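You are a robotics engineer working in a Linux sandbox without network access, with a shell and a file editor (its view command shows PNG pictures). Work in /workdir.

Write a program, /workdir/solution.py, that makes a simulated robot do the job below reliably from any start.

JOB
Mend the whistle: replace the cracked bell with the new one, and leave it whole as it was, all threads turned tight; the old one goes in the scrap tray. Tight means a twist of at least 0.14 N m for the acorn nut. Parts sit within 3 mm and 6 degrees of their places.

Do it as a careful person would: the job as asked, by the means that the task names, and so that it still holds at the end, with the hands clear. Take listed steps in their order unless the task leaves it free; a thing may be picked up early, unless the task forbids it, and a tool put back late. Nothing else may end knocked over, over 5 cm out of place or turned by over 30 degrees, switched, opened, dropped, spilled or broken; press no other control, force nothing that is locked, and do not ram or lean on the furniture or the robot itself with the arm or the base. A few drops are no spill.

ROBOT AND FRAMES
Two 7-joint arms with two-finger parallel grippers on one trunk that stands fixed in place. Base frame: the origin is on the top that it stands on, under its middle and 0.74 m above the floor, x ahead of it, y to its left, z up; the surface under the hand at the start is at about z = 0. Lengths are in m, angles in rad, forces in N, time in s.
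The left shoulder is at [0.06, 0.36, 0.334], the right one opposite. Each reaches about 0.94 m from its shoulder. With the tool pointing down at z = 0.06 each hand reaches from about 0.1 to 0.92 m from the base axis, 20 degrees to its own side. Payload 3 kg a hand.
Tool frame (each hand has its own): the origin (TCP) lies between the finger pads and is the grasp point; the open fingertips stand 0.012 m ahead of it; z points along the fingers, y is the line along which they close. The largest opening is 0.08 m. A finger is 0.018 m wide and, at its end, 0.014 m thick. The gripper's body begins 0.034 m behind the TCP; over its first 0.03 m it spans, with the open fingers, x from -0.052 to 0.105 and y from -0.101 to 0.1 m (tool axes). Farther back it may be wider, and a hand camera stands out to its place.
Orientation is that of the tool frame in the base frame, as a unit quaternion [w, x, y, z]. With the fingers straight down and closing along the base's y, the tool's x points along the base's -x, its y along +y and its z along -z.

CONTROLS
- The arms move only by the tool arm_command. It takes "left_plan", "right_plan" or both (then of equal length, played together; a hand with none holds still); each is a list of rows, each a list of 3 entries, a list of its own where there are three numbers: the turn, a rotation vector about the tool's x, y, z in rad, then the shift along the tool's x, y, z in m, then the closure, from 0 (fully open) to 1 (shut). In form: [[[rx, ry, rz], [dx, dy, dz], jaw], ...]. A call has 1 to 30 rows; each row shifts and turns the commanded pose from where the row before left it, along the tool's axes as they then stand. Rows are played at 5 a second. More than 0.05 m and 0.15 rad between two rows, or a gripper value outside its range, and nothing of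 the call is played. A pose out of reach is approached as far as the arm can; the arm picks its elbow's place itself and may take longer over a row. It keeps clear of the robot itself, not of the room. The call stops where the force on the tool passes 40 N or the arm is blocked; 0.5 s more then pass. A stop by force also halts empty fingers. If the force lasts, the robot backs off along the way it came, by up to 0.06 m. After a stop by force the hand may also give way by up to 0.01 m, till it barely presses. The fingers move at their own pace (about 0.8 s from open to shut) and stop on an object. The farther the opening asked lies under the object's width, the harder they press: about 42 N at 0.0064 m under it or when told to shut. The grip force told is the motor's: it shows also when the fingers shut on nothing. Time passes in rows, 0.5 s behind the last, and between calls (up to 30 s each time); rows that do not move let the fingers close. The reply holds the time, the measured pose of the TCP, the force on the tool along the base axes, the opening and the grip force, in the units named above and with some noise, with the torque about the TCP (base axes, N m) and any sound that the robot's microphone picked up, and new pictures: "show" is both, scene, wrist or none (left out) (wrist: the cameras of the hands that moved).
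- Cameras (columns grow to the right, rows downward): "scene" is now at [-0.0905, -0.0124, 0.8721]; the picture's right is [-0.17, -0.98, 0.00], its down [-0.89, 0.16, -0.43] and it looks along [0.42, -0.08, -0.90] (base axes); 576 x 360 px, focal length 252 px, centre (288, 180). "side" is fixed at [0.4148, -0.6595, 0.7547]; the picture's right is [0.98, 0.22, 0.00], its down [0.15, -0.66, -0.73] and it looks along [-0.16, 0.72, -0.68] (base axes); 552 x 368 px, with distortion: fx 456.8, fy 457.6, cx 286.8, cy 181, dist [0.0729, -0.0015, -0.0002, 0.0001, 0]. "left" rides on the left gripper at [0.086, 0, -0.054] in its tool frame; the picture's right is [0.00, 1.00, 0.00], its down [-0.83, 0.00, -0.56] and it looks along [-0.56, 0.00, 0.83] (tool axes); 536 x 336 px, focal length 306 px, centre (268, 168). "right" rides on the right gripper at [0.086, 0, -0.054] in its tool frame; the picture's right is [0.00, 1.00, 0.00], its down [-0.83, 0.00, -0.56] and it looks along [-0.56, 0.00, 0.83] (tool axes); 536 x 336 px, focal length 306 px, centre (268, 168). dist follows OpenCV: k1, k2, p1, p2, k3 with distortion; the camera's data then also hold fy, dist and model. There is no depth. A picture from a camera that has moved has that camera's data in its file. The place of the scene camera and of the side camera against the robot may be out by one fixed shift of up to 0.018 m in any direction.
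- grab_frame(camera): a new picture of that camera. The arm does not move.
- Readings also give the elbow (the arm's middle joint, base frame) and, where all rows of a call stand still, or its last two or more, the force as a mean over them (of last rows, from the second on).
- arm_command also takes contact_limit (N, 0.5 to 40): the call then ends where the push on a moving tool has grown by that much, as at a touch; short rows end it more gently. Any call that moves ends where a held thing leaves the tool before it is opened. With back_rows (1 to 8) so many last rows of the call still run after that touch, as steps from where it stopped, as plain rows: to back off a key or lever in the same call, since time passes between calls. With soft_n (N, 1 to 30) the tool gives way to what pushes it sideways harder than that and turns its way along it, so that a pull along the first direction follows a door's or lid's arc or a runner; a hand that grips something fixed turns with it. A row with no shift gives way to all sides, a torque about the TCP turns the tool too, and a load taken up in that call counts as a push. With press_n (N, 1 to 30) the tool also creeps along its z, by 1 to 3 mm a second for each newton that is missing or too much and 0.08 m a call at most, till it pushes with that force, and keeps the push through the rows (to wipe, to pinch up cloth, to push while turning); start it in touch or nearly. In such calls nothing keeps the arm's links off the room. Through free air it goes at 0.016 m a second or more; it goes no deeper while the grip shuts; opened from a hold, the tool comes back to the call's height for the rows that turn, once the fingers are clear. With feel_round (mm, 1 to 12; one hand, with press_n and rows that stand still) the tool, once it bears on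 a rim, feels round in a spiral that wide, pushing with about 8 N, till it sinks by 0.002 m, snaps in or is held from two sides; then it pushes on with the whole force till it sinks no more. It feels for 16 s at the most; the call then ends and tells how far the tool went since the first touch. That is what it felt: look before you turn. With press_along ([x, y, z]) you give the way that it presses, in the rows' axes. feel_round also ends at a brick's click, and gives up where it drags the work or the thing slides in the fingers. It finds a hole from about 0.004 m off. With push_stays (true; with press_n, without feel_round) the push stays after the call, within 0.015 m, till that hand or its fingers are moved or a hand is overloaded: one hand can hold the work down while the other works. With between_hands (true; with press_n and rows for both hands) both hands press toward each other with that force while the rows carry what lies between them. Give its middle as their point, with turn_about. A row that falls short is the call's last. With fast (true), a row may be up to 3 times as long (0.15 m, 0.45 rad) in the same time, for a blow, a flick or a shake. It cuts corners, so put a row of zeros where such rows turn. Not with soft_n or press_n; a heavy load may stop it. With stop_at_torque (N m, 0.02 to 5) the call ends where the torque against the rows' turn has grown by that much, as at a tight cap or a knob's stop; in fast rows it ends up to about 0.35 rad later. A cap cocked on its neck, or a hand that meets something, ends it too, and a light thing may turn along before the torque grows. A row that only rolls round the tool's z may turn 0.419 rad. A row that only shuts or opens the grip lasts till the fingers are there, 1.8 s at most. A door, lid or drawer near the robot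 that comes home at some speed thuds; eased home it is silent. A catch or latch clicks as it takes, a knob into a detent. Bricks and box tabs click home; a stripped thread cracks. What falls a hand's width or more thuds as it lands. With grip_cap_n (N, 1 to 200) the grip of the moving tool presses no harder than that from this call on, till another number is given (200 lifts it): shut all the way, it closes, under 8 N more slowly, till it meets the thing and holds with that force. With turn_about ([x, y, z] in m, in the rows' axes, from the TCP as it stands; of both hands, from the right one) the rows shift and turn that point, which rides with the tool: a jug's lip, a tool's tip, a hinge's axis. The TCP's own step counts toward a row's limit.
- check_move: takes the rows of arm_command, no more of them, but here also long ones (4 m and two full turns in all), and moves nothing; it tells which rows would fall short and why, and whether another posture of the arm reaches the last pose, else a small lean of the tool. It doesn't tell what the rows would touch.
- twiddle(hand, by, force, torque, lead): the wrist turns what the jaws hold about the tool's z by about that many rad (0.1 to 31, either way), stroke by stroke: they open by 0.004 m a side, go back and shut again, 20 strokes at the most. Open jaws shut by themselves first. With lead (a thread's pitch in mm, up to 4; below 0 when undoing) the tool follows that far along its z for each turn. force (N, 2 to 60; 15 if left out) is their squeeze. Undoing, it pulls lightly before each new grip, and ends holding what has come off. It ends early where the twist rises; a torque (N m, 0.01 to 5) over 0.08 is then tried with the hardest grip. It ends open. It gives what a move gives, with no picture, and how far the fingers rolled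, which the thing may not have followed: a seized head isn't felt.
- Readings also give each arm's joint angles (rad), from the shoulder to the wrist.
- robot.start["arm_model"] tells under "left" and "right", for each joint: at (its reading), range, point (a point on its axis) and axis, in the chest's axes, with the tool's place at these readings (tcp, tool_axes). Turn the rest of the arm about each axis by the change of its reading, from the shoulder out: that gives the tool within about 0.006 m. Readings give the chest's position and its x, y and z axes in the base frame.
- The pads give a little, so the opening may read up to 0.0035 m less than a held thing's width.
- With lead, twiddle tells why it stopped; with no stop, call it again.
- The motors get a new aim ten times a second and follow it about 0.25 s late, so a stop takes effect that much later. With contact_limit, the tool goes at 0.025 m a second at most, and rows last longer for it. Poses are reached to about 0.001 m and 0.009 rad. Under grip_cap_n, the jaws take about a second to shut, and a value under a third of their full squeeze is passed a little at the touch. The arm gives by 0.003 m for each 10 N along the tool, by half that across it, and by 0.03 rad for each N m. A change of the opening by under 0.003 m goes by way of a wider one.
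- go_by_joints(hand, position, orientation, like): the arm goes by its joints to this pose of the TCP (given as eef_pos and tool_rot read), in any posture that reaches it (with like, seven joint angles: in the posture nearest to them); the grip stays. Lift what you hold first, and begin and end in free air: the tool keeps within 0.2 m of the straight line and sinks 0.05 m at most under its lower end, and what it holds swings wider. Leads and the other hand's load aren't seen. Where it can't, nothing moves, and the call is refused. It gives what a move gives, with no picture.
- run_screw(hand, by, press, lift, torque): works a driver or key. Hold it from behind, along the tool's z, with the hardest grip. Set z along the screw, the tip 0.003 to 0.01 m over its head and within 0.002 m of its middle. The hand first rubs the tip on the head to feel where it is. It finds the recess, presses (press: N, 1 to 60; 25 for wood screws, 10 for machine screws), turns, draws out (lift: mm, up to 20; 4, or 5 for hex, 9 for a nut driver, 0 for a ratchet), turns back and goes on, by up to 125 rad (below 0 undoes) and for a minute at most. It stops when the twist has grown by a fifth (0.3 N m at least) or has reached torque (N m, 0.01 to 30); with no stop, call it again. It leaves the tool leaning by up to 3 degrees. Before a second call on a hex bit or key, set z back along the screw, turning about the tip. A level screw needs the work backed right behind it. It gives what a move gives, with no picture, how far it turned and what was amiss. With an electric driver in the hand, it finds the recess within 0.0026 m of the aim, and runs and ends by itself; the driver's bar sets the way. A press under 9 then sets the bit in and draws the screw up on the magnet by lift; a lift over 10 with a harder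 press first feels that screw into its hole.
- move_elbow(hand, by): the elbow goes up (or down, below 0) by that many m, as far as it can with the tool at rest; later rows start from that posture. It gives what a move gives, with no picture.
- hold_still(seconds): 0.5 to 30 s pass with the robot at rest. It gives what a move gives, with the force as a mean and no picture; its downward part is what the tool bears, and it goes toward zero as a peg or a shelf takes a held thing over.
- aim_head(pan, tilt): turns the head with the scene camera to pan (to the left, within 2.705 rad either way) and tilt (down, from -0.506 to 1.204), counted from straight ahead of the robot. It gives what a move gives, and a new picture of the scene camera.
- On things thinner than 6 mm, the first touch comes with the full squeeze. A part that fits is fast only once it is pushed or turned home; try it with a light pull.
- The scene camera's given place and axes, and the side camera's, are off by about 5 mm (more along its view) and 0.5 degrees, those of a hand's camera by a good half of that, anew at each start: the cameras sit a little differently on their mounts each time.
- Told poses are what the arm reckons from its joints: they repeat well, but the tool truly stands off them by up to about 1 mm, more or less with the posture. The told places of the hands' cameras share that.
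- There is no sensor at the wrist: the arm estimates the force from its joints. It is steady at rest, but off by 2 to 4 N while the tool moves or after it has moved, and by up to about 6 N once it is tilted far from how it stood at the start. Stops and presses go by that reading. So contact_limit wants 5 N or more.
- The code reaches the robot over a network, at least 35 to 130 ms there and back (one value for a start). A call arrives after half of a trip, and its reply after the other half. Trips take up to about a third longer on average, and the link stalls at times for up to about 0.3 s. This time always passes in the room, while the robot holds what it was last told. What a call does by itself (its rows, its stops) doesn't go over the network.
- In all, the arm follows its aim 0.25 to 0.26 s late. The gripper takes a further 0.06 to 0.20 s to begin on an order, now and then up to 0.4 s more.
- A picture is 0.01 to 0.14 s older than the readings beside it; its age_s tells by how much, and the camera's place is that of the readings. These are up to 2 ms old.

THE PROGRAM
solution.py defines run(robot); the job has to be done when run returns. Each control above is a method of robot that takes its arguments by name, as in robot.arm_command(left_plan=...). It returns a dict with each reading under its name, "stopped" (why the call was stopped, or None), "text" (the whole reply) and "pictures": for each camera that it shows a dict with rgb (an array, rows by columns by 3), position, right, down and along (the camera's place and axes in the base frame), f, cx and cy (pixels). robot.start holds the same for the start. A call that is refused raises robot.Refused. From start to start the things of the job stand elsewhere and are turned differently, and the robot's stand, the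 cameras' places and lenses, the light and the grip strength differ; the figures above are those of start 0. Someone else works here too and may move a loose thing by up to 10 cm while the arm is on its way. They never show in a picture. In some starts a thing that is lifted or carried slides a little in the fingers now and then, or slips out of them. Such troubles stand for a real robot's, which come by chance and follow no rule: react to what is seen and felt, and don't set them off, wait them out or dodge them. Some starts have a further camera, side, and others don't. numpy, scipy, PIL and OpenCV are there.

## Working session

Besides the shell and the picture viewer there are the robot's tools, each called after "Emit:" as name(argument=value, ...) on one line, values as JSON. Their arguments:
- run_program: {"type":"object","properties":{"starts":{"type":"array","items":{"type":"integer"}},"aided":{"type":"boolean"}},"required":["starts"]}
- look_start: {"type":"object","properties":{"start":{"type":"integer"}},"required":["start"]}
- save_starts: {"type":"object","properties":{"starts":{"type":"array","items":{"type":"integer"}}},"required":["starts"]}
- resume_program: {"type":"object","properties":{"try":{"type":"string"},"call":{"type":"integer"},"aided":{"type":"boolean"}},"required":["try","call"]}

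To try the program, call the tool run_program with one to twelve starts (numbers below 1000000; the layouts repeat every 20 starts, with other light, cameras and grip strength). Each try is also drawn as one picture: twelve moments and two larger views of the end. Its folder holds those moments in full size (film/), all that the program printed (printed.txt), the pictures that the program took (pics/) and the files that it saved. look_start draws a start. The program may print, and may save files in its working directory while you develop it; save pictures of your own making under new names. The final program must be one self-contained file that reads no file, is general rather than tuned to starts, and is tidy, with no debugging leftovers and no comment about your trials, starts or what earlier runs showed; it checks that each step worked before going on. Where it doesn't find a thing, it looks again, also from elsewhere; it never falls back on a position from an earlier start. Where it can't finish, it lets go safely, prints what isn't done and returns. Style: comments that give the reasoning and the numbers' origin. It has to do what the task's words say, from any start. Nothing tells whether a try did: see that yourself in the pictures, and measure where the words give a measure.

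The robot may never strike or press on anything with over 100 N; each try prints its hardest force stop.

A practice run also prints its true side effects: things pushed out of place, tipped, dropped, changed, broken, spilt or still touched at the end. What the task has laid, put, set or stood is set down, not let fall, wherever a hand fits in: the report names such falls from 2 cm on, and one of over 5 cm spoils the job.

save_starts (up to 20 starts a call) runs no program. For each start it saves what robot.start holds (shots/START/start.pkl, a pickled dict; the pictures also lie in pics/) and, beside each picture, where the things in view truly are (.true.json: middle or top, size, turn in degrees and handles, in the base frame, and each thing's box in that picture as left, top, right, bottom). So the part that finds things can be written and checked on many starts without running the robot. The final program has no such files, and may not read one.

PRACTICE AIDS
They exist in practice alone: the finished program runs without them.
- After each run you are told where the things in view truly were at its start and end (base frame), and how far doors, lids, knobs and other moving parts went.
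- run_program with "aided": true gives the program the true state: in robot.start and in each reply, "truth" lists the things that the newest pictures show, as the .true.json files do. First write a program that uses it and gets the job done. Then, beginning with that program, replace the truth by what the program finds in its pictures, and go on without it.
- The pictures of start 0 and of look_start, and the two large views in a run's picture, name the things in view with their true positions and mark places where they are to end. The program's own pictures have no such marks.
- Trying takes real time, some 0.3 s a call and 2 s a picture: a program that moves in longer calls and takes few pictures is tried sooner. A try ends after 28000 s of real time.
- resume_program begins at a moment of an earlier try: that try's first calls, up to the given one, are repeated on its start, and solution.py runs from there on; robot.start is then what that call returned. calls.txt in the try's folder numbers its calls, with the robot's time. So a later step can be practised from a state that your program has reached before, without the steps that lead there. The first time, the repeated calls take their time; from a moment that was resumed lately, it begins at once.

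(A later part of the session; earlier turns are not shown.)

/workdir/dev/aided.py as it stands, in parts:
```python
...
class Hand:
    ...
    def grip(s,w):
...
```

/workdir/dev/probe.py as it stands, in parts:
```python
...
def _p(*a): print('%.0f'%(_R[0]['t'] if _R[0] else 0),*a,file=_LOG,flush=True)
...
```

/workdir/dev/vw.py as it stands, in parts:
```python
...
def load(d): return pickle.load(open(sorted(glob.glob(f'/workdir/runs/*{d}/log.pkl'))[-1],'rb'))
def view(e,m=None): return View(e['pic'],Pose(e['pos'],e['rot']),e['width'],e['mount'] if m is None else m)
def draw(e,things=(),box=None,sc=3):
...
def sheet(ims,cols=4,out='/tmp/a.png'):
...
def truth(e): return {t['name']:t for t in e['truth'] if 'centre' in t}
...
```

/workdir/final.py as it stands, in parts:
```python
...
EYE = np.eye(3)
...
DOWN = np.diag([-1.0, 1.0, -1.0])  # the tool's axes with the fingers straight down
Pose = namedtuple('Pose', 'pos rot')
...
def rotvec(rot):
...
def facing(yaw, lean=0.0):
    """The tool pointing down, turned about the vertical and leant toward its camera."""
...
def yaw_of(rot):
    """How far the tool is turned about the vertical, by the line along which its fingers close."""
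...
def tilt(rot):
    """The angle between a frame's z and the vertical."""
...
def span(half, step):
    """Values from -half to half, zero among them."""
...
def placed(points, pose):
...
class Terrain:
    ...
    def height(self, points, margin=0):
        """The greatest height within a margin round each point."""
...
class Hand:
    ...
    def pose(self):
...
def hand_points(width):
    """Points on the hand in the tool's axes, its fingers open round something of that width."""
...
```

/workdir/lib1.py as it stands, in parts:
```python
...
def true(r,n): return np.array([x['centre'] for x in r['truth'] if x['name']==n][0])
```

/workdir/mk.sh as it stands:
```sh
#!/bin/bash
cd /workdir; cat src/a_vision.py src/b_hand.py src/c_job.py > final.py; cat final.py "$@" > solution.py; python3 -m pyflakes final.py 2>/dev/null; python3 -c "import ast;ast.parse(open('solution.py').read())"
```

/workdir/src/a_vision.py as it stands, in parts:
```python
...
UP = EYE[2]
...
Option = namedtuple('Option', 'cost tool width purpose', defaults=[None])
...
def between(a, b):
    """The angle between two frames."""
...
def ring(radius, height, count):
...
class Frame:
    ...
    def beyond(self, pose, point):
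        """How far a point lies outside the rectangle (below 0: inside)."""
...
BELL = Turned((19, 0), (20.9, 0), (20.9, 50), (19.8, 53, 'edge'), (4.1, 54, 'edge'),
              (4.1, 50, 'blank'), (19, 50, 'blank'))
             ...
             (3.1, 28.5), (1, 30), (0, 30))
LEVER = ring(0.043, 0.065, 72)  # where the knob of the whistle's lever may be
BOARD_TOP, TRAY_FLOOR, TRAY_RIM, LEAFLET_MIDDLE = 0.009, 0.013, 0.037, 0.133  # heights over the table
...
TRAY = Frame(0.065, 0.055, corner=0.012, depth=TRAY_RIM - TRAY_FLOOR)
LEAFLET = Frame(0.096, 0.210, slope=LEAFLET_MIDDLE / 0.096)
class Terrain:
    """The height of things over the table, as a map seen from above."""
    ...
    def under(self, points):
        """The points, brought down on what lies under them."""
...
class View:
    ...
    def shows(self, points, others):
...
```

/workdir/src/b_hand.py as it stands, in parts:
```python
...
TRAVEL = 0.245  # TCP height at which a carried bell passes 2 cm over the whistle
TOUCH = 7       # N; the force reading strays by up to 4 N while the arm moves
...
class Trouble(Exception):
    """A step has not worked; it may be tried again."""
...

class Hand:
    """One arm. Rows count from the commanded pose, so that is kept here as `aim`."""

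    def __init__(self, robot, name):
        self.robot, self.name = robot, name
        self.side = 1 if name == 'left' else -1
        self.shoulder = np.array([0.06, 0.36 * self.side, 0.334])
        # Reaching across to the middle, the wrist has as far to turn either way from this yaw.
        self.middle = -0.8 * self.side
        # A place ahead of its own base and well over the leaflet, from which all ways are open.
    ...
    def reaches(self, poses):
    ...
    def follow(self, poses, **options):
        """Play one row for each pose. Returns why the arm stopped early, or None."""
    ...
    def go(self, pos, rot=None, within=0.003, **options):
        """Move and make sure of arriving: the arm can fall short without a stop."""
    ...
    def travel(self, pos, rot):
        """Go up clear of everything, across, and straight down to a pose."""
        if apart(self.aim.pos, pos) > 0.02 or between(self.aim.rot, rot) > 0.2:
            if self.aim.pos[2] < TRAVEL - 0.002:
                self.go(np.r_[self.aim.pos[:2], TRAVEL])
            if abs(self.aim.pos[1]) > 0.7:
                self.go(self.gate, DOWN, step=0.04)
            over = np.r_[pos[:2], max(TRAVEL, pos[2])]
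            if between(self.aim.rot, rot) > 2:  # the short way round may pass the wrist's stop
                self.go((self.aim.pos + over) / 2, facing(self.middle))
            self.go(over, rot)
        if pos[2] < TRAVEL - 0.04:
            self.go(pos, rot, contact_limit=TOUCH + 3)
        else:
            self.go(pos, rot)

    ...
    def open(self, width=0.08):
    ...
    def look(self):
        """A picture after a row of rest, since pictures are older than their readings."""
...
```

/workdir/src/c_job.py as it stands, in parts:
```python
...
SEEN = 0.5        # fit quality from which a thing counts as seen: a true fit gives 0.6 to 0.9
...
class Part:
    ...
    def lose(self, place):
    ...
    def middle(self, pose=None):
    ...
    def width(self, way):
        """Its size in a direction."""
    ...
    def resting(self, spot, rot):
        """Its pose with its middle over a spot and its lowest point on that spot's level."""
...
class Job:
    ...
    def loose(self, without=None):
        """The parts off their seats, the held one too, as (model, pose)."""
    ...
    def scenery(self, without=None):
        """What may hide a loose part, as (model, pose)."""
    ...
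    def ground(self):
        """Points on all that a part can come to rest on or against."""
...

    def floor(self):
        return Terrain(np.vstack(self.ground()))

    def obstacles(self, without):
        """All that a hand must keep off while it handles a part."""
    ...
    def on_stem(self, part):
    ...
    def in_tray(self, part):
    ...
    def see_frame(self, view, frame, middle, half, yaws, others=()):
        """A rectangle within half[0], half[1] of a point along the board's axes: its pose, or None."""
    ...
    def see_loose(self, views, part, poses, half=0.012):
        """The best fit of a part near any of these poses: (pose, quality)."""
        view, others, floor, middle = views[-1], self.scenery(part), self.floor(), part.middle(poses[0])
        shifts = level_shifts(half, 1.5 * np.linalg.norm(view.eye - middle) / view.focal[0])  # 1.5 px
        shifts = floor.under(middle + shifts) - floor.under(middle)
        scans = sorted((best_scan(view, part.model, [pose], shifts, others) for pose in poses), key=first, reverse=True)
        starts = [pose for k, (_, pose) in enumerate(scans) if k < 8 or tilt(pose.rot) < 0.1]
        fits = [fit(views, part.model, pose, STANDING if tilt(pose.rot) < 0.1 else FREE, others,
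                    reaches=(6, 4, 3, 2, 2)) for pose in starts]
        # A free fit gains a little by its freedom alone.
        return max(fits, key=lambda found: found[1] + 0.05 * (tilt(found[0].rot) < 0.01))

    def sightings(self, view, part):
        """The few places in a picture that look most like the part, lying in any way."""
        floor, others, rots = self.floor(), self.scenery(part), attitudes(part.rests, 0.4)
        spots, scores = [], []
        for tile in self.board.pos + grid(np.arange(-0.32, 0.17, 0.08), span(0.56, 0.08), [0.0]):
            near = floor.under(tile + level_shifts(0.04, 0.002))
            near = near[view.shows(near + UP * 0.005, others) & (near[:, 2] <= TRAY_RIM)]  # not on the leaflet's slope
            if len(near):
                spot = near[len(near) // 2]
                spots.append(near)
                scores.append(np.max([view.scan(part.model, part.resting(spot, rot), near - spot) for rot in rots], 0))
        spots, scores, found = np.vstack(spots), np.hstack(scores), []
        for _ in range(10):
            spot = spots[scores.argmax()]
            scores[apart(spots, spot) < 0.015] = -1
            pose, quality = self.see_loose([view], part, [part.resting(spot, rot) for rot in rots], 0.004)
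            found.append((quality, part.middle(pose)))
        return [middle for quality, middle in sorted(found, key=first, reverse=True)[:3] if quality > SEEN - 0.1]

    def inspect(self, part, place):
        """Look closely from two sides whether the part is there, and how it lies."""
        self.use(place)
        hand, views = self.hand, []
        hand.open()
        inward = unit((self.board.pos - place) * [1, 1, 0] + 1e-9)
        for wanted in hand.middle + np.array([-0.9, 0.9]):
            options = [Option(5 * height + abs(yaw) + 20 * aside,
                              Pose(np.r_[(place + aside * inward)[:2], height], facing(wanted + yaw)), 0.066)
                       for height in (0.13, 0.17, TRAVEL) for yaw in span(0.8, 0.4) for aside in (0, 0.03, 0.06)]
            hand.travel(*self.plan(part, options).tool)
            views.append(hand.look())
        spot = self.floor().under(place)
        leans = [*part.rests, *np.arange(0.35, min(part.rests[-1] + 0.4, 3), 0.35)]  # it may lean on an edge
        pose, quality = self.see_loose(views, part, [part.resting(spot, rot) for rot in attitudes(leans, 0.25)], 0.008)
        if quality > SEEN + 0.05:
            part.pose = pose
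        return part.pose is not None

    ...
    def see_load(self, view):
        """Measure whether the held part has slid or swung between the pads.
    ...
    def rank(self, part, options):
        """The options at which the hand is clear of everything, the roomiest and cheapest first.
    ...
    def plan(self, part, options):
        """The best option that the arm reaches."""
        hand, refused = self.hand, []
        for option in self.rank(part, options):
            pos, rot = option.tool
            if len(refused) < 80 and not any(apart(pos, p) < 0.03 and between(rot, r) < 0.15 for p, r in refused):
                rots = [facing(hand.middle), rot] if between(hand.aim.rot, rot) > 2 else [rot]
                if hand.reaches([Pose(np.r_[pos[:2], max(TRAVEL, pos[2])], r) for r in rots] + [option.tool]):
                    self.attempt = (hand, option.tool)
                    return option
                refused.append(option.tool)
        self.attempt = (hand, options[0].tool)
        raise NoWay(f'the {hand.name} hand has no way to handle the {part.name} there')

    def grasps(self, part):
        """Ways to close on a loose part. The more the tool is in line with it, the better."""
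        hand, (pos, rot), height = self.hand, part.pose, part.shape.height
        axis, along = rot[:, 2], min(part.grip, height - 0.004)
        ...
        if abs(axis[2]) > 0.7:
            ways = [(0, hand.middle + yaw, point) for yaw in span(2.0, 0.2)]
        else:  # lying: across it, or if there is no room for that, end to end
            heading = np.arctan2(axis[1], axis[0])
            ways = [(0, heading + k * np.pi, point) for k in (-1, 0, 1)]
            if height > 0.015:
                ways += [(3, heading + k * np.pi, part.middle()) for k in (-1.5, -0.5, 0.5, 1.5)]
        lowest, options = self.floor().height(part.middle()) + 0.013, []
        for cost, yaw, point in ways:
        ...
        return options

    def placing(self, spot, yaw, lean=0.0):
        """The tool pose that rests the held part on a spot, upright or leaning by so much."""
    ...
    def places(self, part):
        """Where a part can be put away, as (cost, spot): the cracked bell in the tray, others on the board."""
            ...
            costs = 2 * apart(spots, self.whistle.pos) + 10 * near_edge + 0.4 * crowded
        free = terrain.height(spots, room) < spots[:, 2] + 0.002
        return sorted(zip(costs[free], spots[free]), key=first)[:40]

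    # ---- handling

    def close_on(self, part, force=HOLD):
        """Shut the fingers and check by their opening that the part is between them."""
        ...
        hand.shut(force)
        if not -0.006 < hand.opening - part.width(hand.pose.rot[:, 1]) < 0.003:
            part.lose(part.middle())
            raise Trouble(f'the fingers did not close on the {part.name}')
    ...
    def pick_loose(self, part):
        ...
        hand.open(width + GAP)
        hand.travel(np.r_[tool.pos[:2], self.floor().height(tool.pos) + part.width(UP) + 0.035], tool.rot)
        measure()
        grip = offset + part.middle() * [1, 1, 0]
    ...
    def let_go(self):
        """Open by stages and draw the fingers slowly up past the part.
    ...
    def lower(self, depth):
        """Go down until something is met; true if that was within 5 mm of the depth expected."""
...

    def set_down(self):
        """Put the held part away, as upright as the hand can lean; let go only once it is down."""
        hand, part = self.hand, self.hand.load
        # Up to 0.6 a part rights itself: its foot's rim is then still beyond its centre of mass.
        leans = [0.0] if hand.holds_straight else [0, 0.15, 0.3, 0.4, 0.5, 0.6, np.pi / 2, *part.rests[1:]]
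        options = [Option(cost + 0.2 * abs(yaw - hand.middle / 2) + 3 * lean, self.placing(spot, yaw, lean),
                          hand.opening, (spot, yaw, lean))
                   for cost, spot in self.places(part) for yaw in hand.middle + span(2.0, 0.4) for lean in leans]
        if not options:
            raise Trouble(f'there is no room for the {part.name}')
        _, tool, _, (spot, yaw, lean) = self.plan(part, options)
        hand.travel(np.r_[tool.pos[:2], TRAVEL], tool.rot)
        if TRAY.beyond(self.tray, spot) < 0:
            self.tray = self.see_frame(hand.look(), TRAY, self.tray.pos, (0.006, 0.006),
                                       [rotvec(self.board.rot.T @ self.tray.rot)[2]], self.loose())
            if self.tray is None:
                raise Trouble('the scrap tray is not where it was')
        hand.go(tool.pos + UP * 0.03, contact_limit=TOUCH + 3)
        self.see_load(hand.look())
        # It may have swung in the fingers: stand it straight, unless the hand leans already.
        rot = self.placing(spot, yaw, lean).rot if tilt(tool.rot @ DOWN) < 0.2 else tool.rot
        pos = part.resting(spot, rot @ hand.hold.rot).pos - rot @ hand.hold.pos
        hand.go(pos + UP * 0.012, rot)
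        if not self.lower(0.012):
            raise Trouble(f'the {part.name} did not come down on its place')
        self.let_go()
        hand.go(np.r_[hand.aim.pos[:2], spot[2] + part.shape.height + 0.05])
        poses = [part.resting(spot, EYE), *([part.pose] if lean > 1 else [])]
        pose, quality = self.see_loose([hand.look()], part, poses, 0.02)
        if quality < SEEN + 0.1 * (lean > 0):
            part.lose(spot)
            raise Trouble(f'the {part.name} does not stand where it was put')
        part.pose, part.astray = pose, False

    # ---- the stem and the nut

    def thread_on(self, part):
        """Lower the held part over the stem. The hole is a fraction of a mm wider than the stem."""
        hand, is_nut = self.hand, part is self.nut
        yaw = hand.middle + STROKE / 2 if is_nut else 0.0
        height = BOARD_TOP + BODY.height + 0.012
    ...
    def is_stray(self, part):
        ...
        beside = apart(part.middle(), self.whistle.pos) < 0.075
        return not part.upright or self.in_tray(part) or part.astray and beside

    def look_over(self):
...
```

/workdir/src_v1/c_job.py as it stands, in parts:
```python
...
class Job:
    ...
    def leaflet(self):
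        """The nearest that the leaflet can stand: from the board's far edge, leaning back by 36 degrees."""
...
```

```bash
cd /workdir && cat >> dev/vw.py <<'E'
def mkjob(e,hand=None):
    import final
    class R:
        start={h+k:v for h in('left','right') for k,v in(('_tool_rot',[0,0,1,0]),('_eef_pos',[.5,0,.3]),('_grip_width',.021))}
    j=Job(R());s=e['state'];j.hand=j.hands[(hand or e['hand'])=='left']
    for k in('whistle','board','tray','leaflet'): setattr(j,k,s[k] and Pose(*s[k]))
    j.lever=s['lever'];N={p.name:p for p in j.parts};j.stack=[N[n] for n in s['stack']]
    for n,p in s['parts'].items(): N[n].pose=p and Pose(*p)
    return j
E
python3 - <<'E'
import sys;sys.path[:0]=['dev']
from vw import *
L=load('030_start0');e=L[109];j=mkjob(e);h=j.hand;part=j.nut
o=j.rank(part,j.grasps(part))[0];print(o.cost,o.tool.pos,yaw_of(o.tool.rot))
pos,rot=o.tool
h.load=part;h.hold=Pose(rot.T@(part.pose.pos-pos),rot.T@part.pose.rot);print(h.hold.pos*1e3,np.degrees(tilt(DOWN@h.hold.rot)))
T=j.obstacles(part)
for c,spot in j.places(part)[:2]:
  for lean in(.5,.6):
    t=j.placing(spot,0,lean);P=placed(hand_points(.021),t);d=T.height(P)+.001-P[:,2];k=d.argmax()
    print(spot,lean,t.pos*1e3,d.max()*1e3,hand_points(.021)[k]*1e3)
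    t=j.placing(spot,3,lean);P=placed(hand_points(.021),t);d=T.height(P)+.001-P[:,2];k=d.argmax()
    print(spot,lean,t.pos*1e3,d.max()*1e3,hand_points(.021)[k]*1e3)
E
grep -v "sightings\|plan inspect\|measure\|see_load\|-> " runs/030_start0/dbg.txt | cut -c1-150 | awk '$1>1560' | head -70
```

```text
3.786021786404008 [0.41 0.17 0.02] -0.31056944117222934
[ 9.73 -0.    8.9 ] 75.4457539472212
[0.41 0.12 0.01] 0.5 [402.28 124.72  27.41] 136.15720561296058 [  35.33 -102.    -33.  ]
[0.41 0.12 0.01] 0.5 [416.25 123.73  27.41] 94.57745354695471 [  70.    -23.33 -276.25]
[0.41 0.12 0.01] 0.6 [402.32 124.72  28.25] 130.47939330159585 [  35.33 -102.    -33.  ]
[0.41 0.12 0.01] 0.6 [416.21 123.74  28.25] 81.20766516622899 [106.   -17.33 -90.  ]
[0.41 0.14 0.01] 0.5 [402.28 139.72  27.41] 125.19620655774416 [  44.17 -102.    -33.  ]
[0.41 0.14 0.01] 0.5 [416.24 138.73  27.41] 95.96284430546912 [  70.    -23.33 -276.25]
[0.41 0.14 0.01] 0.6 [402.32 139.72  28.25] 118.88252614102512 [  44.17 -102.    -33.  ]
[0.41 0.14 0.01] 0.6 [416.21 138.74  28.25] 76.26345147992954 [106.     0.   -81.86]
1583    stop [ 525.5 -245.2  171.3] stopped in row 3 (right hand): the force on the tool changed [] F [-0.1, 0.2, -1.4]
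1584    fit #166 inspect acorn nut q 0.36 [ 527.4 -253.    59.7] err [  51.4 -407.    49.7] tilt 41/104
1584 inspect acorn nut right
1606    fit #168 inspect acorn nut q 0.37 [514.5 -76.5  42.7] err [  38.5 -230.5   32.7] tilt 104/104
1606 inspect acorn nut right
1628    fit #170 inspect acorn nut q 0.80 [475.9 153.8   9.5] err [-0.1 -0.2 -0.5] tilt 104/104
1628 put_away lock collar right
1628 pick_from_stem lock collar right
1628 check_stem lock collar right
1636    fit #171 see_whistle whistle body q 0.77 [359.3  17.   84.2] err [-0.7 -1.  -0.8] tilt 0/0
1636    fit #171 see_on_stem lock collar q 0.86 [359.3  18.1 148.1] err [-0.7 -0.9  0.1] tilt 0/0
1645 take lock collar right
1647    fit #172 see_resting_load lock collar q 0.44 [359.4  17.9 148.1] err [-0.6 -0.1  0.1] tilt 0/0
1647   hold [ 0.5  0.  13.3] 0.0233 19.5
1647 comes_free right
1653 set_down right
1653   plan set_down cost 0.8 [424.4 230.1  22.3] yaw 69 lean 0 0.0
1654    stop [359.3  18.1 183.7] stopped in row 1 (right hand): the held thing left the tool; [] F [-1.0, 1.2, -0.9]
1654   ! set_down the lock collar slipped out of the fingers
1654   ! put_away the lock collar slipped out of the fingers
1654 recover right
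1661 find lock collar right
1661 check_stem lock collar right
1664    fit #173 see_whistle whistle body q 0.74 [359.3  17.3  84.2] err [-0.7 -0.7 -0.8] tilt 0/0
1664    fit #173 see_on_stem lock collar q 0.83 [359.4  17.9 148.1] err [-0.6 -0.1  0.1] tilt 0/0
1664 put_away lock collar right
1664 pick_from_stem lock collar right
1664 check_stem lock collar right
1667    fit #174 see_whistle whistle body q 0.77 [359.1  17.1  84.2] err [-0.9 -0.9 -0.8] tilt 0/0
1667    fit #174 see_on_stem lock collar q 0.80 [359.1  17.6 148.1] err [-0.9 -0.4  0.1] tilt 0/0
1676 take lock collar right
1679    fit #175 see_resting_load lock collar q 0.50 [359.4  17.8 148.1] err [-0.6 -0.2  0.1] tilt 0/0
1679   hold [ 0.1  0.1 13.7] 0.0233 19.9
1679 comes_free right
1685 set_down right
1685   plan set_down cost 0.9 [409.4 229.6  22.7] yaw 0 lean 0 0.0
1702    stop [410.3 229.8  23. ] stopped in row 9 (right hand): the force on the tool changed [] F [0.0, 0.7, 0.4]
1702 let_go right
1704 has_followed lock collar right
1705    fit #177 has_followed lock collar q 0.74 [410.8 229.3  13.2] err [-0.2 -0.7 -0.8] tilt 1/0
1709    fit #178 set_down lock collar q 0.72 [410.8 229.3  13.5] err [-0.2 -0.7 -0.5] tilt 0/0
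1709 put_away cracked bell right
1709 pick_from_stem cracked bell right
1709 check_stem cracked bell right
1717    fit #179 see_whistle whistle body q 0.74 [359.1  16.8  84.2] err [-0.9 -1.2 -0.8] tilt 0/0
1717    fit #179 see_on_stem bell q 0.79 [359.1  18.  115.9] err [-0.9 -1.  -0.1] tilt 0/0
1725 take cracked bell right
1728    fit #180 see_resting_load bell q 0.75 [359.6  17.4 115.9] err [-0.4 -0.6 -0.1] tilt 0/0
1728   hold [ 0.2 -0.4 42.7] 0.0418 20.5
1728 comes_free right
1736 set_down right
1736   plan set_down cost 0.0 [ 349.3 -127.1   55.7] yaw 23 lean 0 0.0
1740    fit #181 see_frame scrap tray q 0.36 [ 349.7 -136.8   37. ] err [ 0.7  1.2 14. ] tilt 0/0
1740   ! set_down the scrap tray is not where it was
1740   ! put_away the scrap tray is not where it was
1740 recover right
1740 comes_free right
1746 survey right
1750    fit #182 see_frame scrap tray q 0.76 [ 348.4 -136.6   37. ] err [-0.6  1.4 14. ] tilt 0/0
1750 set_down right
1750   plan set_down cost 0.2 [ 348.6 -136.3   55.7] yaw -23 lean 0 0.0
1756    fit #183 see_frame scrap tray q 0.98 [ 347.9 -138.8   37. ] err [-1.1 -0.8 14. ] tilt 0/0
1767    stop [ 348.7 -137.1   55.6] stopped in row 8 (right hand): the force on the tool changed [] F [-0.8, 1.8, 1.8]
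1767 let_go right
1768 has_followed cracked bell right
1769    fit #185 has_followed bell q 0.75 [ 348.5 -137.5   40.4] err [-0.5 -0.5  0.4] tilt 0/0
1774    fit #186 set_down cracked bell q 0.81 [ 348.5 -137.6   40. ] err [-0.5 -0.6  0. ] tilt 0/0
1774 put_away acorn nut right
1774 pick_loose acorn nut right
1775   ! pick_loose the right hand has no way to handle the acorn nut there
```

```bash
cd /workdir && python3 - <<'E'
import sys;sys.path[:0]=['dev']
from vw import *
L=load('030_start0');last=None
for k,e in enumerate(L):
    t=truth(e).get('scrap tray')
    if t and (t['centre'],t['yaw'])!=last: last=(t['centre'],t['yaw']);print(k,e['tag'],e['pos'],last)
k=max(i for i,e in enumerate(L) if 'state' in e);j=mkjob(L[k]);part=j.nut;j.old.pose=Pose(np.array([.349,-.137,.013]),EYE)
print(part.pose,j.leaflet.pos,rotvec(j.leaflet.rot))
T=j.obstacles(part);m=part.middle();ax=part.pose.rot[:,2];hd=np.arctan2(ax[1],ax[0]);print('heading',np.degrees(hd))
for d in range(-180,180,15):
    ok=[]
    for lean in span(.9,.1):
        t=Pose(np.r_[m[:2],.013],facing(hd+np.radians(d),lean));P=placed(hand_points(round(part.width(t.rot[:,1]),3)),t)
        if (T.height(P)+.001-P[:,2]).max()<.0035: ok.append(round(lean,1))
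    print(d,ok)
E
python3 dev/vw.py 030_start0 1 169 170 51 52
```

```text
0 lookouts [0.34 0.03 0.42] ([0.35, -0.13, 0.023], -90.0)
36 check_stem [0.36 0.02 0.21] ([0.349, -0.138, 0.023], -87.0)
Pose(pos=array([0.46, 0.15, 0.01]), rot=array([[-0.25, -0.01,  0.97],
       [-0.  ,  1.  ,  0.01],
       [-0.97,  0.  , -0.25]])) [ 0.59 -0.09  0.13] [0.   0.   0.04]
heading 0.6685217412609653
-180 []
-165 []
-150 []
-135 []
-120 []
-105 []
-90 []
-75 []
-60 []
-45 []
-30 [np.float64(-0.3), np.float64(-0.2), np.float64(-0.1), np.float64(0.0)]
-15 [np.float64(-0.3), np.float64(-0.2)]
0 []
15 []
30 []
45 []
60 []
75 []
90 []
105 []
120 []
135 []
150 [np.float64(0.5), np.float64(0.6)]
165 [np.float64(0.5), np.float64(0.6)]
```

View /tmp/a.png

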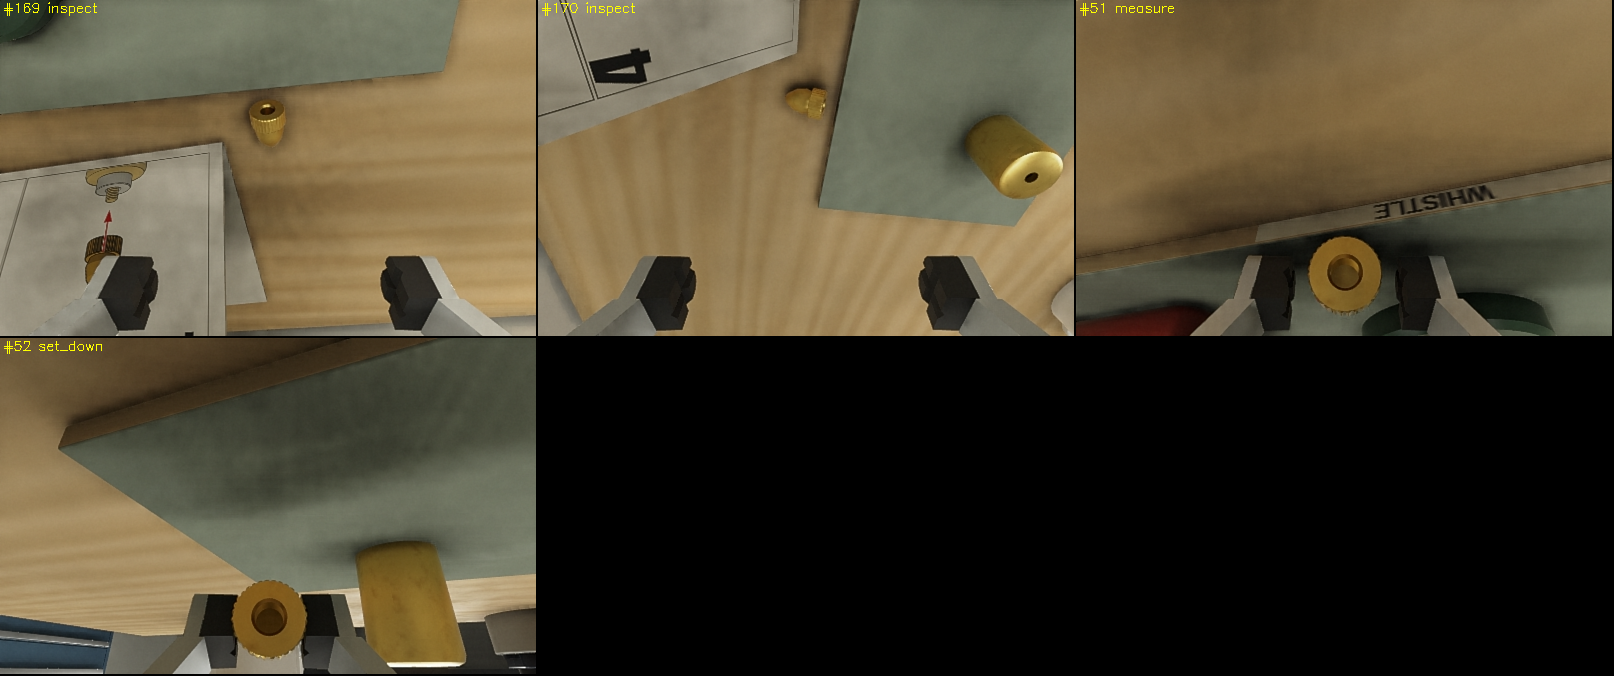

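```bash
cd /workdir && python3 - <<'E'
def sub(f,*pairs):
    s=open(f).read()
    for a,b in zip(pairs[::2],pairs[1::2]):
        assert s.count(a)==1,(s.count(a),a)
        s=s.replace(a,b)
    open(f,'w').write(s)
open('dev/sub.py','w').write('''def sub(f,*pairs):
    s=open(f).read()
    for a,b in zip(pairs[::2],pairs[1::2]):
        assert s.count(a)==1,(s.count(a),a)
        s=s.replace(a,b)
    open(f,'w').write(s)
A,B,C=('/workdir/src/'+n for n in('a_vision.py','b_hand.py','c_job.py'))
''')
A,B,C=('/workdir/src/'+n for n in('a_vision.py','b_hand.py','c_job.py'))
sub(A,"""LEVER = ring(""","""CROWN = np.vstack([ring(radius, BELL.height, 120) for radius in np.arange(0, 0.02, 0.001)])  # a bell's flat top
LEVER = ring(""")
sub(B,"""class Hand:
""","""def travel_height(*rots):
    \"\"\"The TCP height for crossing the board: a leaning hand hangs lower by up to its half width.\"\"\"
    return TRAVEL + 0.11 * max(np.sin(tilt(rot @ DOWN)) for rot in rots)


class Hand:
""","""            if self.aim.pos[2] < TRAVEL - 0.002:
                self.go(np.r_[self.aim.pos[:2], TRAVEL])
""","""            height = travel_height(self.aim.rot, rot)
            if self.aim.pos[2] < height - 0.002:
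                self.go(np.r_[self.aim.pos[:2], height])
""","over = np.r_[pos[:2], max(TRAVEL, pos[2])]","over = np.r_[pos[:2], max(height, pos[2])]")
sub(C,"""    def floor(self):
        return Terrain(np.vstack(self.ground()))
""","""    def stands(self, part):
        \"\"\"The poses of the loose bells on whose top the part could stand.\"\"\"
        return [bell.pose for bell in (self.old, self.new)
                if part.shape is not BELL and bell.pose and bell.upright and not self.on_stem(bell)]

    def floor(self, part):
        return Terrain(np.vstack(self.ground() + [placed(CROWN, pose) for pose in self.stands(part)]))
""",
"self.scenery(part), self.floor(), part.middle(poses[0])","self.scenery(part), self.floor(part), part.middle(poses[0])",
"floor, others, rots = self.floor(), ","floor, others, rots = self.floor(part), ",
"""            near = near[view.shows(near + UP * 0.005, others) & (near[:, 2] <= TRAY_RIM)]  # not on the leaflet's slope
""","""            near = near[view.shows(near + UP * 0.005, others) & (near[:, 2] < 0.07)]  # up to a bell's top
            if self.leaflet:  # nothing stays on its slope, and its print shows the parts
                near = near[LEAFLET.beyond(self.leaflet, near) > -0.005]
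""",
"spot = self.floor().under(place)","spot = self.floor(part).under(place)",
"""                rots = [facing(hand.middle), rot] if between(hand.aim.rot, rot) > 2 else [rot]
                if hand.reaches([Pose(np.r_[pos[:2], max(TRAVEL, pos[2])], r) for r in rots] + [option.tool]):
""","""                over = np.r_[pos[:2], max(travel_height(hand.aim.rot, rot), pos[2])]
                rots = [facing(hand.middle), rot] if between(hand.aim.rot, rot) > 2 else [rot]
                if hand.reaches([*(Pose(over, r) for r in rots), option.tool]):
""",
"""        else:  # lying: across it, or if there is no room for that, end to end
            heading = np.arctan2(axis[1], axis[0])
            ways = [(0, heading + k * np.pi, point) for k in (-1, 0, 1)]
""","""        else:  # lying: across it; for want of room, aslant so that the pads swing it round, or end to end
            heading = np.arctan2(axis[1], axis[0])
            ways = [(5 * abs(slant), heading + k * np.pi + slant, point)
                    for k in (-1, 0, 1) for slant in span(0.6, 0.15)]
""",
"lowest, options = self.floor().height(","lowest, options = self.floor(part).height(",
"""        free = terrain.height(spots, room) < spots[:, 2] + 0.002
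        return sorted(zip(costs[free], spots[free]), key=first)[:40]
""","""        free = terrain.height(spots, room) < spots[:, 2] + 0.002
        # Only high up is there room for the hand to lean far enough to stand a lying part up.
        stands = [] if self.hand.holds_straight else self.stands(part)
        return (sorted(zip(costs[free], spots[free]), key=first)[:60]
                + [(0.5, pose.pos + UP * BELL.height) for pose in stands])
""",
"""        if not -0.006 < hand.opening - part.width(hand.pose.rot[:, 1]) < 0.003:
""","""        if not 2 * part.shape.radius - 0.006 < hand.opening < part.width(hand.pose.rot[:, 1]) + 0.003:
""",
"""        hand.travel(np.r_[tool.pos[:2], self.floor().height(tool.pos) + part.width(UP) + 0.035], tool.rot)
""","""        hand.travel(np.r_[tool.pos[:2], part.middle()[2] + part.width(UP) / 2 + 0.035], tool.rot)
""")
s=open(C).read()
a=s.index("    def set_down(self):");b=s.index("    # ---- the stem and the nut")
s=s[:a]+'''    def set_down(self):
        """Put the held part away, as upright as the hand can lean; let go only once it is down."""
        hand, part, straight = self.hand, self.hand.load, self.hand.holds_straight
        # Up to 0.5 a part rights itself, since its foot's rim is then still beyond its centre of
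        # mass. Failing that it is laid down where there is room for a better grip.
        leans = [0.0] if straight else [0, 0.15, 0.3, 0.4, 0.5, *part.rests[1:]]
        options = [Option(cost + 0.2 * abs(yaw - hand.middle / 2) + 3 * lean, self.placing(spot, yaw, lean),
                          hand.opening, (spot, yaw, lean))
                   for cost, spot in self.places(part) for yaw in hand.middle + span(2.0, 0.4)
                   for lean in leans if spot[2] < TRAY_RIM or lean < 0.35]
        if not options:
            raise Trouble(f'there is no room for the {part.name}')
        _, tool, _, (spot, yaw, lean) = self.plan(part, options)
        if lean > 1:
            self.failures.append(self.attempt)  # so that the next grip, or the next place, is another
        hand.travel(np.r_[tool.pos[:2], TRAVEL], tool.rot)
        if straight and part is self.old:
            self.tray = self.see_frame(hand.look(), TRAY, self.tray.pos, (0.006, 0.006),
                                       [rotvec(self.board.rot.T @ self.tray.rot)[2]], self.loose())
            if self.tray is None:
                raise Trouble('the scrap tray is not where it was')
        hand.go(tool.pos + UP * 0.03, contact_limit=TOUCH + 3)
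        if straight:
            self.see_load(hand.look())
            if not hand.holds_straight:
                raise Trouble(f'the {part.name} has swung in the fingers')
        tool = self.placing(spot, yaw, lean)
        hand.go(tool.pos + UP * 0.012, tool.rot)
        if not self.lower(0.012):
            raise Trouble(f'the {part.name} did not come down on its place')
        self.let_go()
        hand.go(np.r_[hand.aim.pos[:2], spot[2] + part.shape.height + 0.05])
        part.lose(spot)
        if straight:
            pose, quality = self.see_loose([hand.look()], part, [part.resting(spot, EYE)], 0.02)
            part.pose = pose if quality > SEEN else None
        if part.pose is None and not self.inspect(part, spot):
            raise Trouble(f'the {part.name} is not where it was put')
        part.astray = False

'''+s[b:]
open(C,'w').write(s)
sub(C,"""        return not part.upright or self.in_tray(part) or part.astray and beside
""","""        raised = part.pose.pos[2] > BOARD_TOP + 0.01
        return not part.upright or raised or self.in_tray(part) or part.astray and beside
""")
E
cat > dev/x.py <<'E'

# ---- drop test: lets chosen parts fall once, tilted, somewhere on their way
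import os
_DROP=dict(names=DROP_NAMES,tilt=DROP_TILT)
_rng=[None];_done=set()
def _drop(s,goal):
    h=s.hand;part=h.load
    if _rng[0] is None: _rng[0]=np.random.default_rng(int(abs(s.robot.start['left_eef_pos'][0]+s.robot.start['right_eef_pos'][1])*1e5))
    r=_rng[0]
    if part.name in _done or not any(n in part.name for n in _DROP['names']) or not h.holds_straight: return
    _done.add(part.name)
    a=h.aim.pos;k=r.uniform(0,1);p=a+(goal-a)*k
    lean=_DROP['tilt']*r.uniform(.7,1)
    h.travel(np.r_[p[:2],TRAVEL],facing(r.uniform(-1,1)+h.middle/2,lean))
    h.closure=0.0;part=h.load;h.load=None;h.follow([h.aim]);part.lose(h.pose.pos);_p('  ! test drop',part.name,(h.pose.pos-s.whistle.pos)*1e3,'%.2f'%lean)
    raise Trouble('test drop of the '+part.name)
_sd=Job.set_down
def set_down(s):
    part=s.hand.load;_drop(s,s.tray.pos if part is s.old else s.places(part)[0][1]);return _sd(s)
Job.set_down=set_down
_to=Job.thread_on
def thread_on(s,part): _drop(s,s.whistle.pos);return _to(s,part)
Job.thread_on=thread_on
E
echo "DROP_NAMES=['nut'];DROP_TILT=0.8" > /tmp/cfg.py; ./mk.sh dev/probe.py /tmp/cfg.py dev/x.py
```

```text
(no output)
```

Emit:
run_program(starts=[1,4], aided=true)

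```text
start 1: the program ran to its end; ended at 632 s after 462 calls; force stops 0; side effects: none; picture: runs/031_start1/film.png
truly, at the start (base frame, m): new bell middle [0.323, 0.314, 0.036], turned 28.0 degrees; lock collar middle [0.36, 0.12, 0.147], turned -90.0 degrees; acorn nut middle [0.36, 0.12, 0.167], turned -90.0 degrees; cracked bell middle [0.36, 0.12, 0.116], turned -90.0 degrees; scrap tray top [0.35, -0.03, 0.013], turned 90.0 degrees; leaflet middle [0.587, 0.097, 0.133], turned -94.0 degrees; scrap tray middle [0.35, -0.03, 0.023], turned -90.0 degrees; whistle body middle [0.36, 0.119, 0.085], turned -90.0 degrees; whistle board middle [0.35, 0.12, 0.005], turned -90.0 degrees
truly, at the end (base frame, m): new bell middle [0.336, 0.27, 0.036], turned 39.0 degrees; lock collar middle [0.426, 0.328, 0.014], turned -91.0 degrees; acorn nut middle [0.396, 0.185, 0.019], turned -8.0 degrees; cracked bell middle [0.349, -0.03, 0.04], turned -67.0 degrees; scrap tray top [0.35, -0.03, 0.013], turned 90.0 degrees
Trouble: test drop of the acorn nut.
Trouble: the right hand has no way to handle the acorn nut there.
Trouble: the left hand has no way to handle the acorn nut there.
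Trouble: the left hand has no way to handle the acorn nut there.
Trouble: the left hand has no way to handle the acorn nut there.
Trouble: the right hand has no way to handle the acorn nut there.
Trouble: the right hand has no way to handle the acorn nut there.
Trouble: the right hand has no way to handle the acorn nut there.
Not done: the new bell is not fitted; the lock collar is not fitted; the acorn nut is not fitted; the acorn nut is not tightened.

start 4: the program ran to its end; ended at 509 s after 364 calls; force stops 0; side effects: none; picture: runs/031_start4/film.png
truly, at the start (base frame, m): new bell middle [0.369, 0.185, 0.036], turned -175.0 degrees; lock collar middle [0.36, 0.02, 0.147], turned -90.0 degrees; acorn nut middle [0.36, 0.02, 0.167], turned -90.0 degrees; cracked bell middle [0.36, 0.02, 0.116], turned -90.0 degrees; scrap tray top [0.35, -0.13, 0.013], turned 90.0 degrees; leaflet middle [0.58, 0.047, 0.133], turned -94.0 degrees; scrap tray middle [0.35, -0.13, 0.023], turned -90.0 degrees; whistle body middle [0.36, 0.019, 0.085], turned -90.0 degrees; whistle board middle [0.35, 0.02, 0.005], turned -90.0 degrees
truly, at the end (base frame, m): new bell middle [0.369, 0.185, 0.036], turned -175.0 degrees; lock collar middle [0.36, 0.02, 0.148], turned -89.0 degrees; acorn nut middle [0.444, -0.419, 0.01], turned -37.0 degrees; cracked bell middle [0.359, 0.02, 0.116], turned -89.0 degrees; scrap tray top [0.35, -0.13, 0.013], turned 90.0 degrees
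Trouble: test drop of the acorn nut.
Trouble: the right hand has no way to handle the acorn nut there.
Trouble: the right hand has no way to handle the acorn nut there.
Trouble: the right hand has no way to handle the acorn nut there.
Trouble: the right hand has no way to handle the acorn nut there.
Trouble: the right hand has no way to handle the acorn nut there.
Trouble: the right hand has no way to handle the acorn nut there.
Trouble: the right hand has no way to handle the acorn nut there.
Not done: the cracked bell is not in the scrap tray; the new bell is not fitted; the lock collar is not fitted; the acorn nut is not fitted; the acorn nut is not tightened.
```

```bash
cd /workdir && for s in 1 4; do grep -v "sightings\|plan inspect\|see_load\|see_whistle\|see_nut\|rise\|wind_back\|comes_free\|-> \|take\|hold\|resting" runs/031_start$s/dbg.txt | cut -c1-140 | awk '$1>200' | head -30; echo; done
python3 - <<'E'
import sys;sys.path[:0]=['dev']
from vw import *
ims=[]
for d in('031_start1','031_start4'):
    L=load(d);ks=[i for i,e in enumerate(L) if e['tag']=='inspect'][-2:]
    ims+=[draw(L[k],sc=1) for k in ks]
    ims.append(cv2.resize(cv2.imread(f'runs/{d}/film.png')[600:,:640],(536,336)))
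sheet(ims,3)
E
```

```text
394   ! test drop acorn nut [  2.5   2.8 235.6] 0.68
394   ! put_away test drop of the acorn nut
394 recover right
399 find acorn nut right
399 check_stem acorn nut right
406    fit #42 see_on_stem acorn nut q 0.35 [359.6 121.2 164.5] err [-36.4 -63.8 145.5] tilt 0/104
406    fit #42 see_on_stem acorn nut q 0.40 [351.2 123.4 168.1] err [-44.8 -61.6 149.1] tilt 26/104
412 inspect acorn nut right
444    fit #45 inspect acorn nut q 0.85 [395.9 185.6  18.4] err [-0.1  0.6 -0.6] tilt 105/104
444 put_away lock collar right
444 pick_from_stem lock collar right
444 check_stem lock collar right
453    fit #46 see_on_stem lock collar q 0.70 [359.4 121.4 147.9] err [-0.6  0.4 -0.1] tilt 0/0
468 set_down right
468   plan set_down cost 1.0 [425.2 329.   22. ] yaw -0 lean -0 0.0
486    stop [424.9 327.7  22. ] stopped in row 7 (right hand): the force on the tool changed [] F [2.3, -3.6, -0.4]
486 let_go right
486 has_followed lock collar right
487    fit #49 has_followed lock collar q 0.71 [425.9 328.4  13.6] err [-0.1  0.4 -0.4] tilt 0/0
492    fit #50 set_down lock collar q 0.73 [425.6 328.4  13.5] err [-0.4  0.4 -0.5] tilt 0/0
492 put_away cracked bell right
492 pick_from_stem cracked bell right
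492 check_stem cracked bell right
499    fit #51 see_on_stem bell q 0.71 [359.6 121.5 115.3] err [-0.4  0.5 -0.7] tilt 0/0
518 set_down right
518   plan set_down cost 0.0 [349.6 -30.1  55.8] yaw 23 lean 0 0.0
522    fit #53 see_frame scrap tray q 0.98 [348.9 -29.   37. ] err [-1.1  1.  14. ] tilt 0/0
533    stop [349.  -29.5  55. ] stopped in row 9 (right hand): the force on the tool changed [] F [0.4, -1.0, -0.9]
533 let_go right
535 has_followed cracked bell right

316    stop [304.9 122.8 244.3]  ['heard: thud'] F [0.1, 0.1, -0.4]
316   ! test drop acorn nut [-54.2 102.5 235.3] 0.76
316   ! put_away test drop of the acorn nut
316 recover right
321 find acorn nut right
326 inspect acorn nut right
356    fit #38 inspect acorn nut q 0.95 [320.  127.   18.2] err [ 0.   1.  -0.8] tilt 105/104
356 put_away acorn nut right
356 pick_loose acorn nut right
358   plan pick_loose cost 8.3 [318.3 126.6  24.8] yaw -12 lean 29 
365    fit #39 measure acorn nut q 0.95 [319.9 126.7  17.2] err [-0.1  0.7 -1.8] tilt 105/104
365   plan pick_loose cost 8.4 [318.2 126.3  24.8] yaw -13 lean 29 
379    fit #40 measure acorn nut q 0.87 [320.1 126.8  18.2] err [ 0.1  0.8 -0.8] tilt 105/104
383    fit #41 measure acorn nut q 0.85 [320.2 126.8  18.2] err [ 0.2  0.8 -0.8] tilt 105/104
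388 set_down right
388   ! set_down the right hand has no way to handle the acorn nut there
388   ! put_away the right hand has no way to handle the acorn nut there
388 recover right
398 set_down right
398   ! set_down the right hand has no way to handle the acorn nut there
398 recover right
411 set_down right
411   ! set_down the right hand has no way to handle the acorn nut there
411 recover right
419 set_down right
419   ! set_down the right hand has no way to handle the acorn nut there
419 recover right
426 set_down right
426   ! set_down the right hand has no way to handle the acorn nut there
426 recover right
```

View /tmp/a.png

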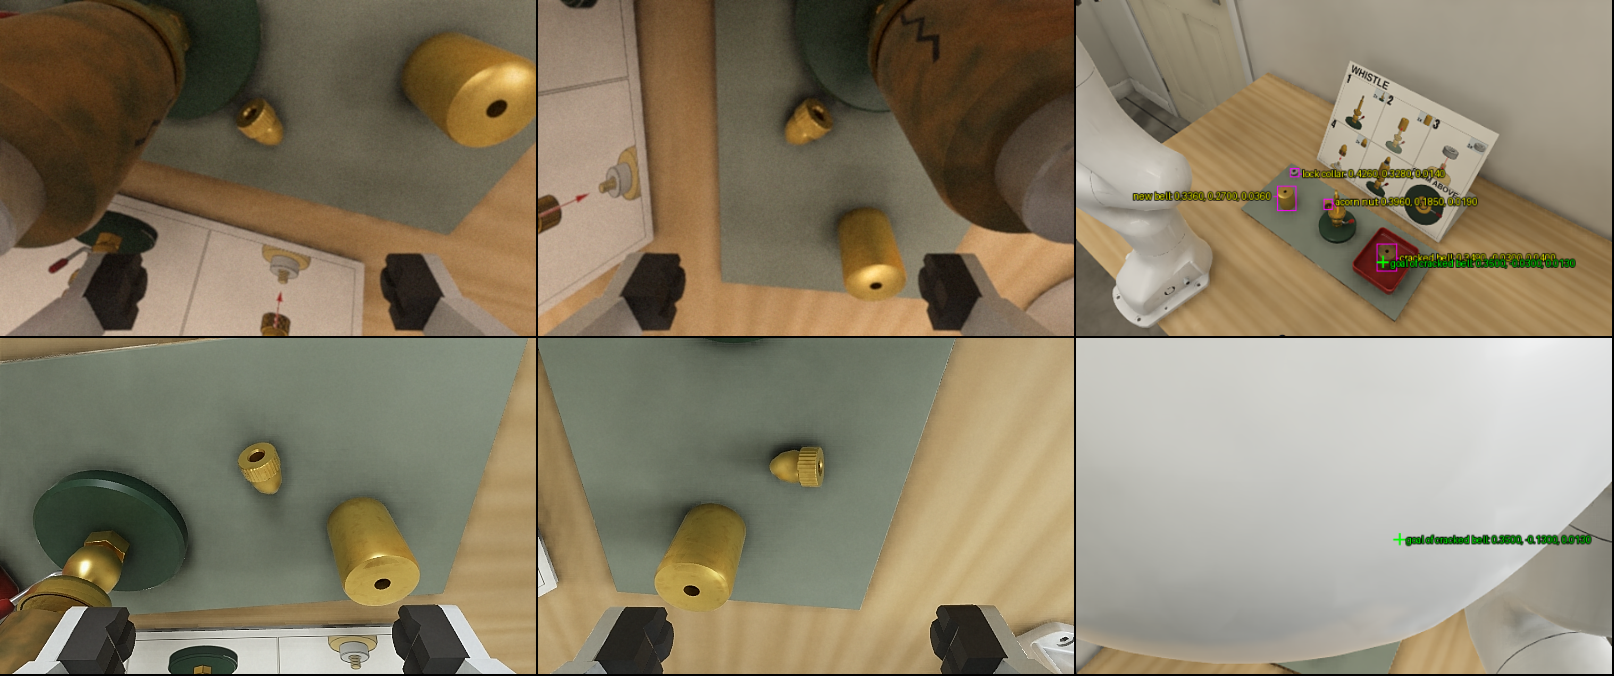

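```bash
cd /workdir && ls shots/0 shots/0/pics; python3 - <<'E'
import json,glob
print(open(glob.glob('/workdir/shots/0/pics/*scene*.true.json')[0]).read()[:900])
import sys;sys.path[:0]=['dev']
from vw import *
L=load('031_start1');e=[e for e in L if 'state' in e][-1];print(np.degrees(np.arctan2(e['state']['lever'][:,1],e['state']['lever'][:,0])))
E
nproc
```

```text
shots/0:
pics
start.pkl

shots/0/pics:
000_left.json
000_left.png
000_left.true.json
000_right.json
000_right.png
000_right.true.json
000_scene.json
000_scene.png
000_scene.true.json
000_side.json
000_side.png
000_side.true.json
{"time_s": 0.0, "things": [{"name": "new bell", "centre": [0.321, 0.167, 0.036], "size": [0.042, 0.042, 0.054], "yaw": 61.0, "tilt": 0, "foot_top_z": [0.009, 0.063], "box": [216, 177, 231, 194]}, {"name": "lock collar", "centre": [0.36, 0.02, 0.147], "size": [0.024, 0.024, 0.009], "yaw": -90.0, "tilt": 0, "foot_top_z": [0.143, 0.152]}, {"name": "acorn nut", "centre": [0.36, 0.02, 0.167], "size": [0.022, 0.022, 0.03], "yaw": -90.0, "tilt": 0, "foot_top_z": [0.152, 0.182], "box": [255, 147, 262, 156]}, {"name": "cracked bell", "centre": [0.36, 0.02, 0.116], "size": [0.042, 0.042, 0.054], "yaw": -90.0, "tilt": 0, "foot_top_z": [0.089, 0.143], "box": [253, 150, 267, 168]}, {"name": "scrap tray", "top": [0.35, -0.13, 0.013], "size": [0.094, 0.114], "yaw": 90.0}, {"name": "leaflet", "centre": [0.584, -0.082, 0.133], "size": [0.42, 0.193, 0.265], "yaw": -88.0, "tilt": 0, "foot_top_z": [0.0, 0.2
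[-95. -90. -85.]
2
```

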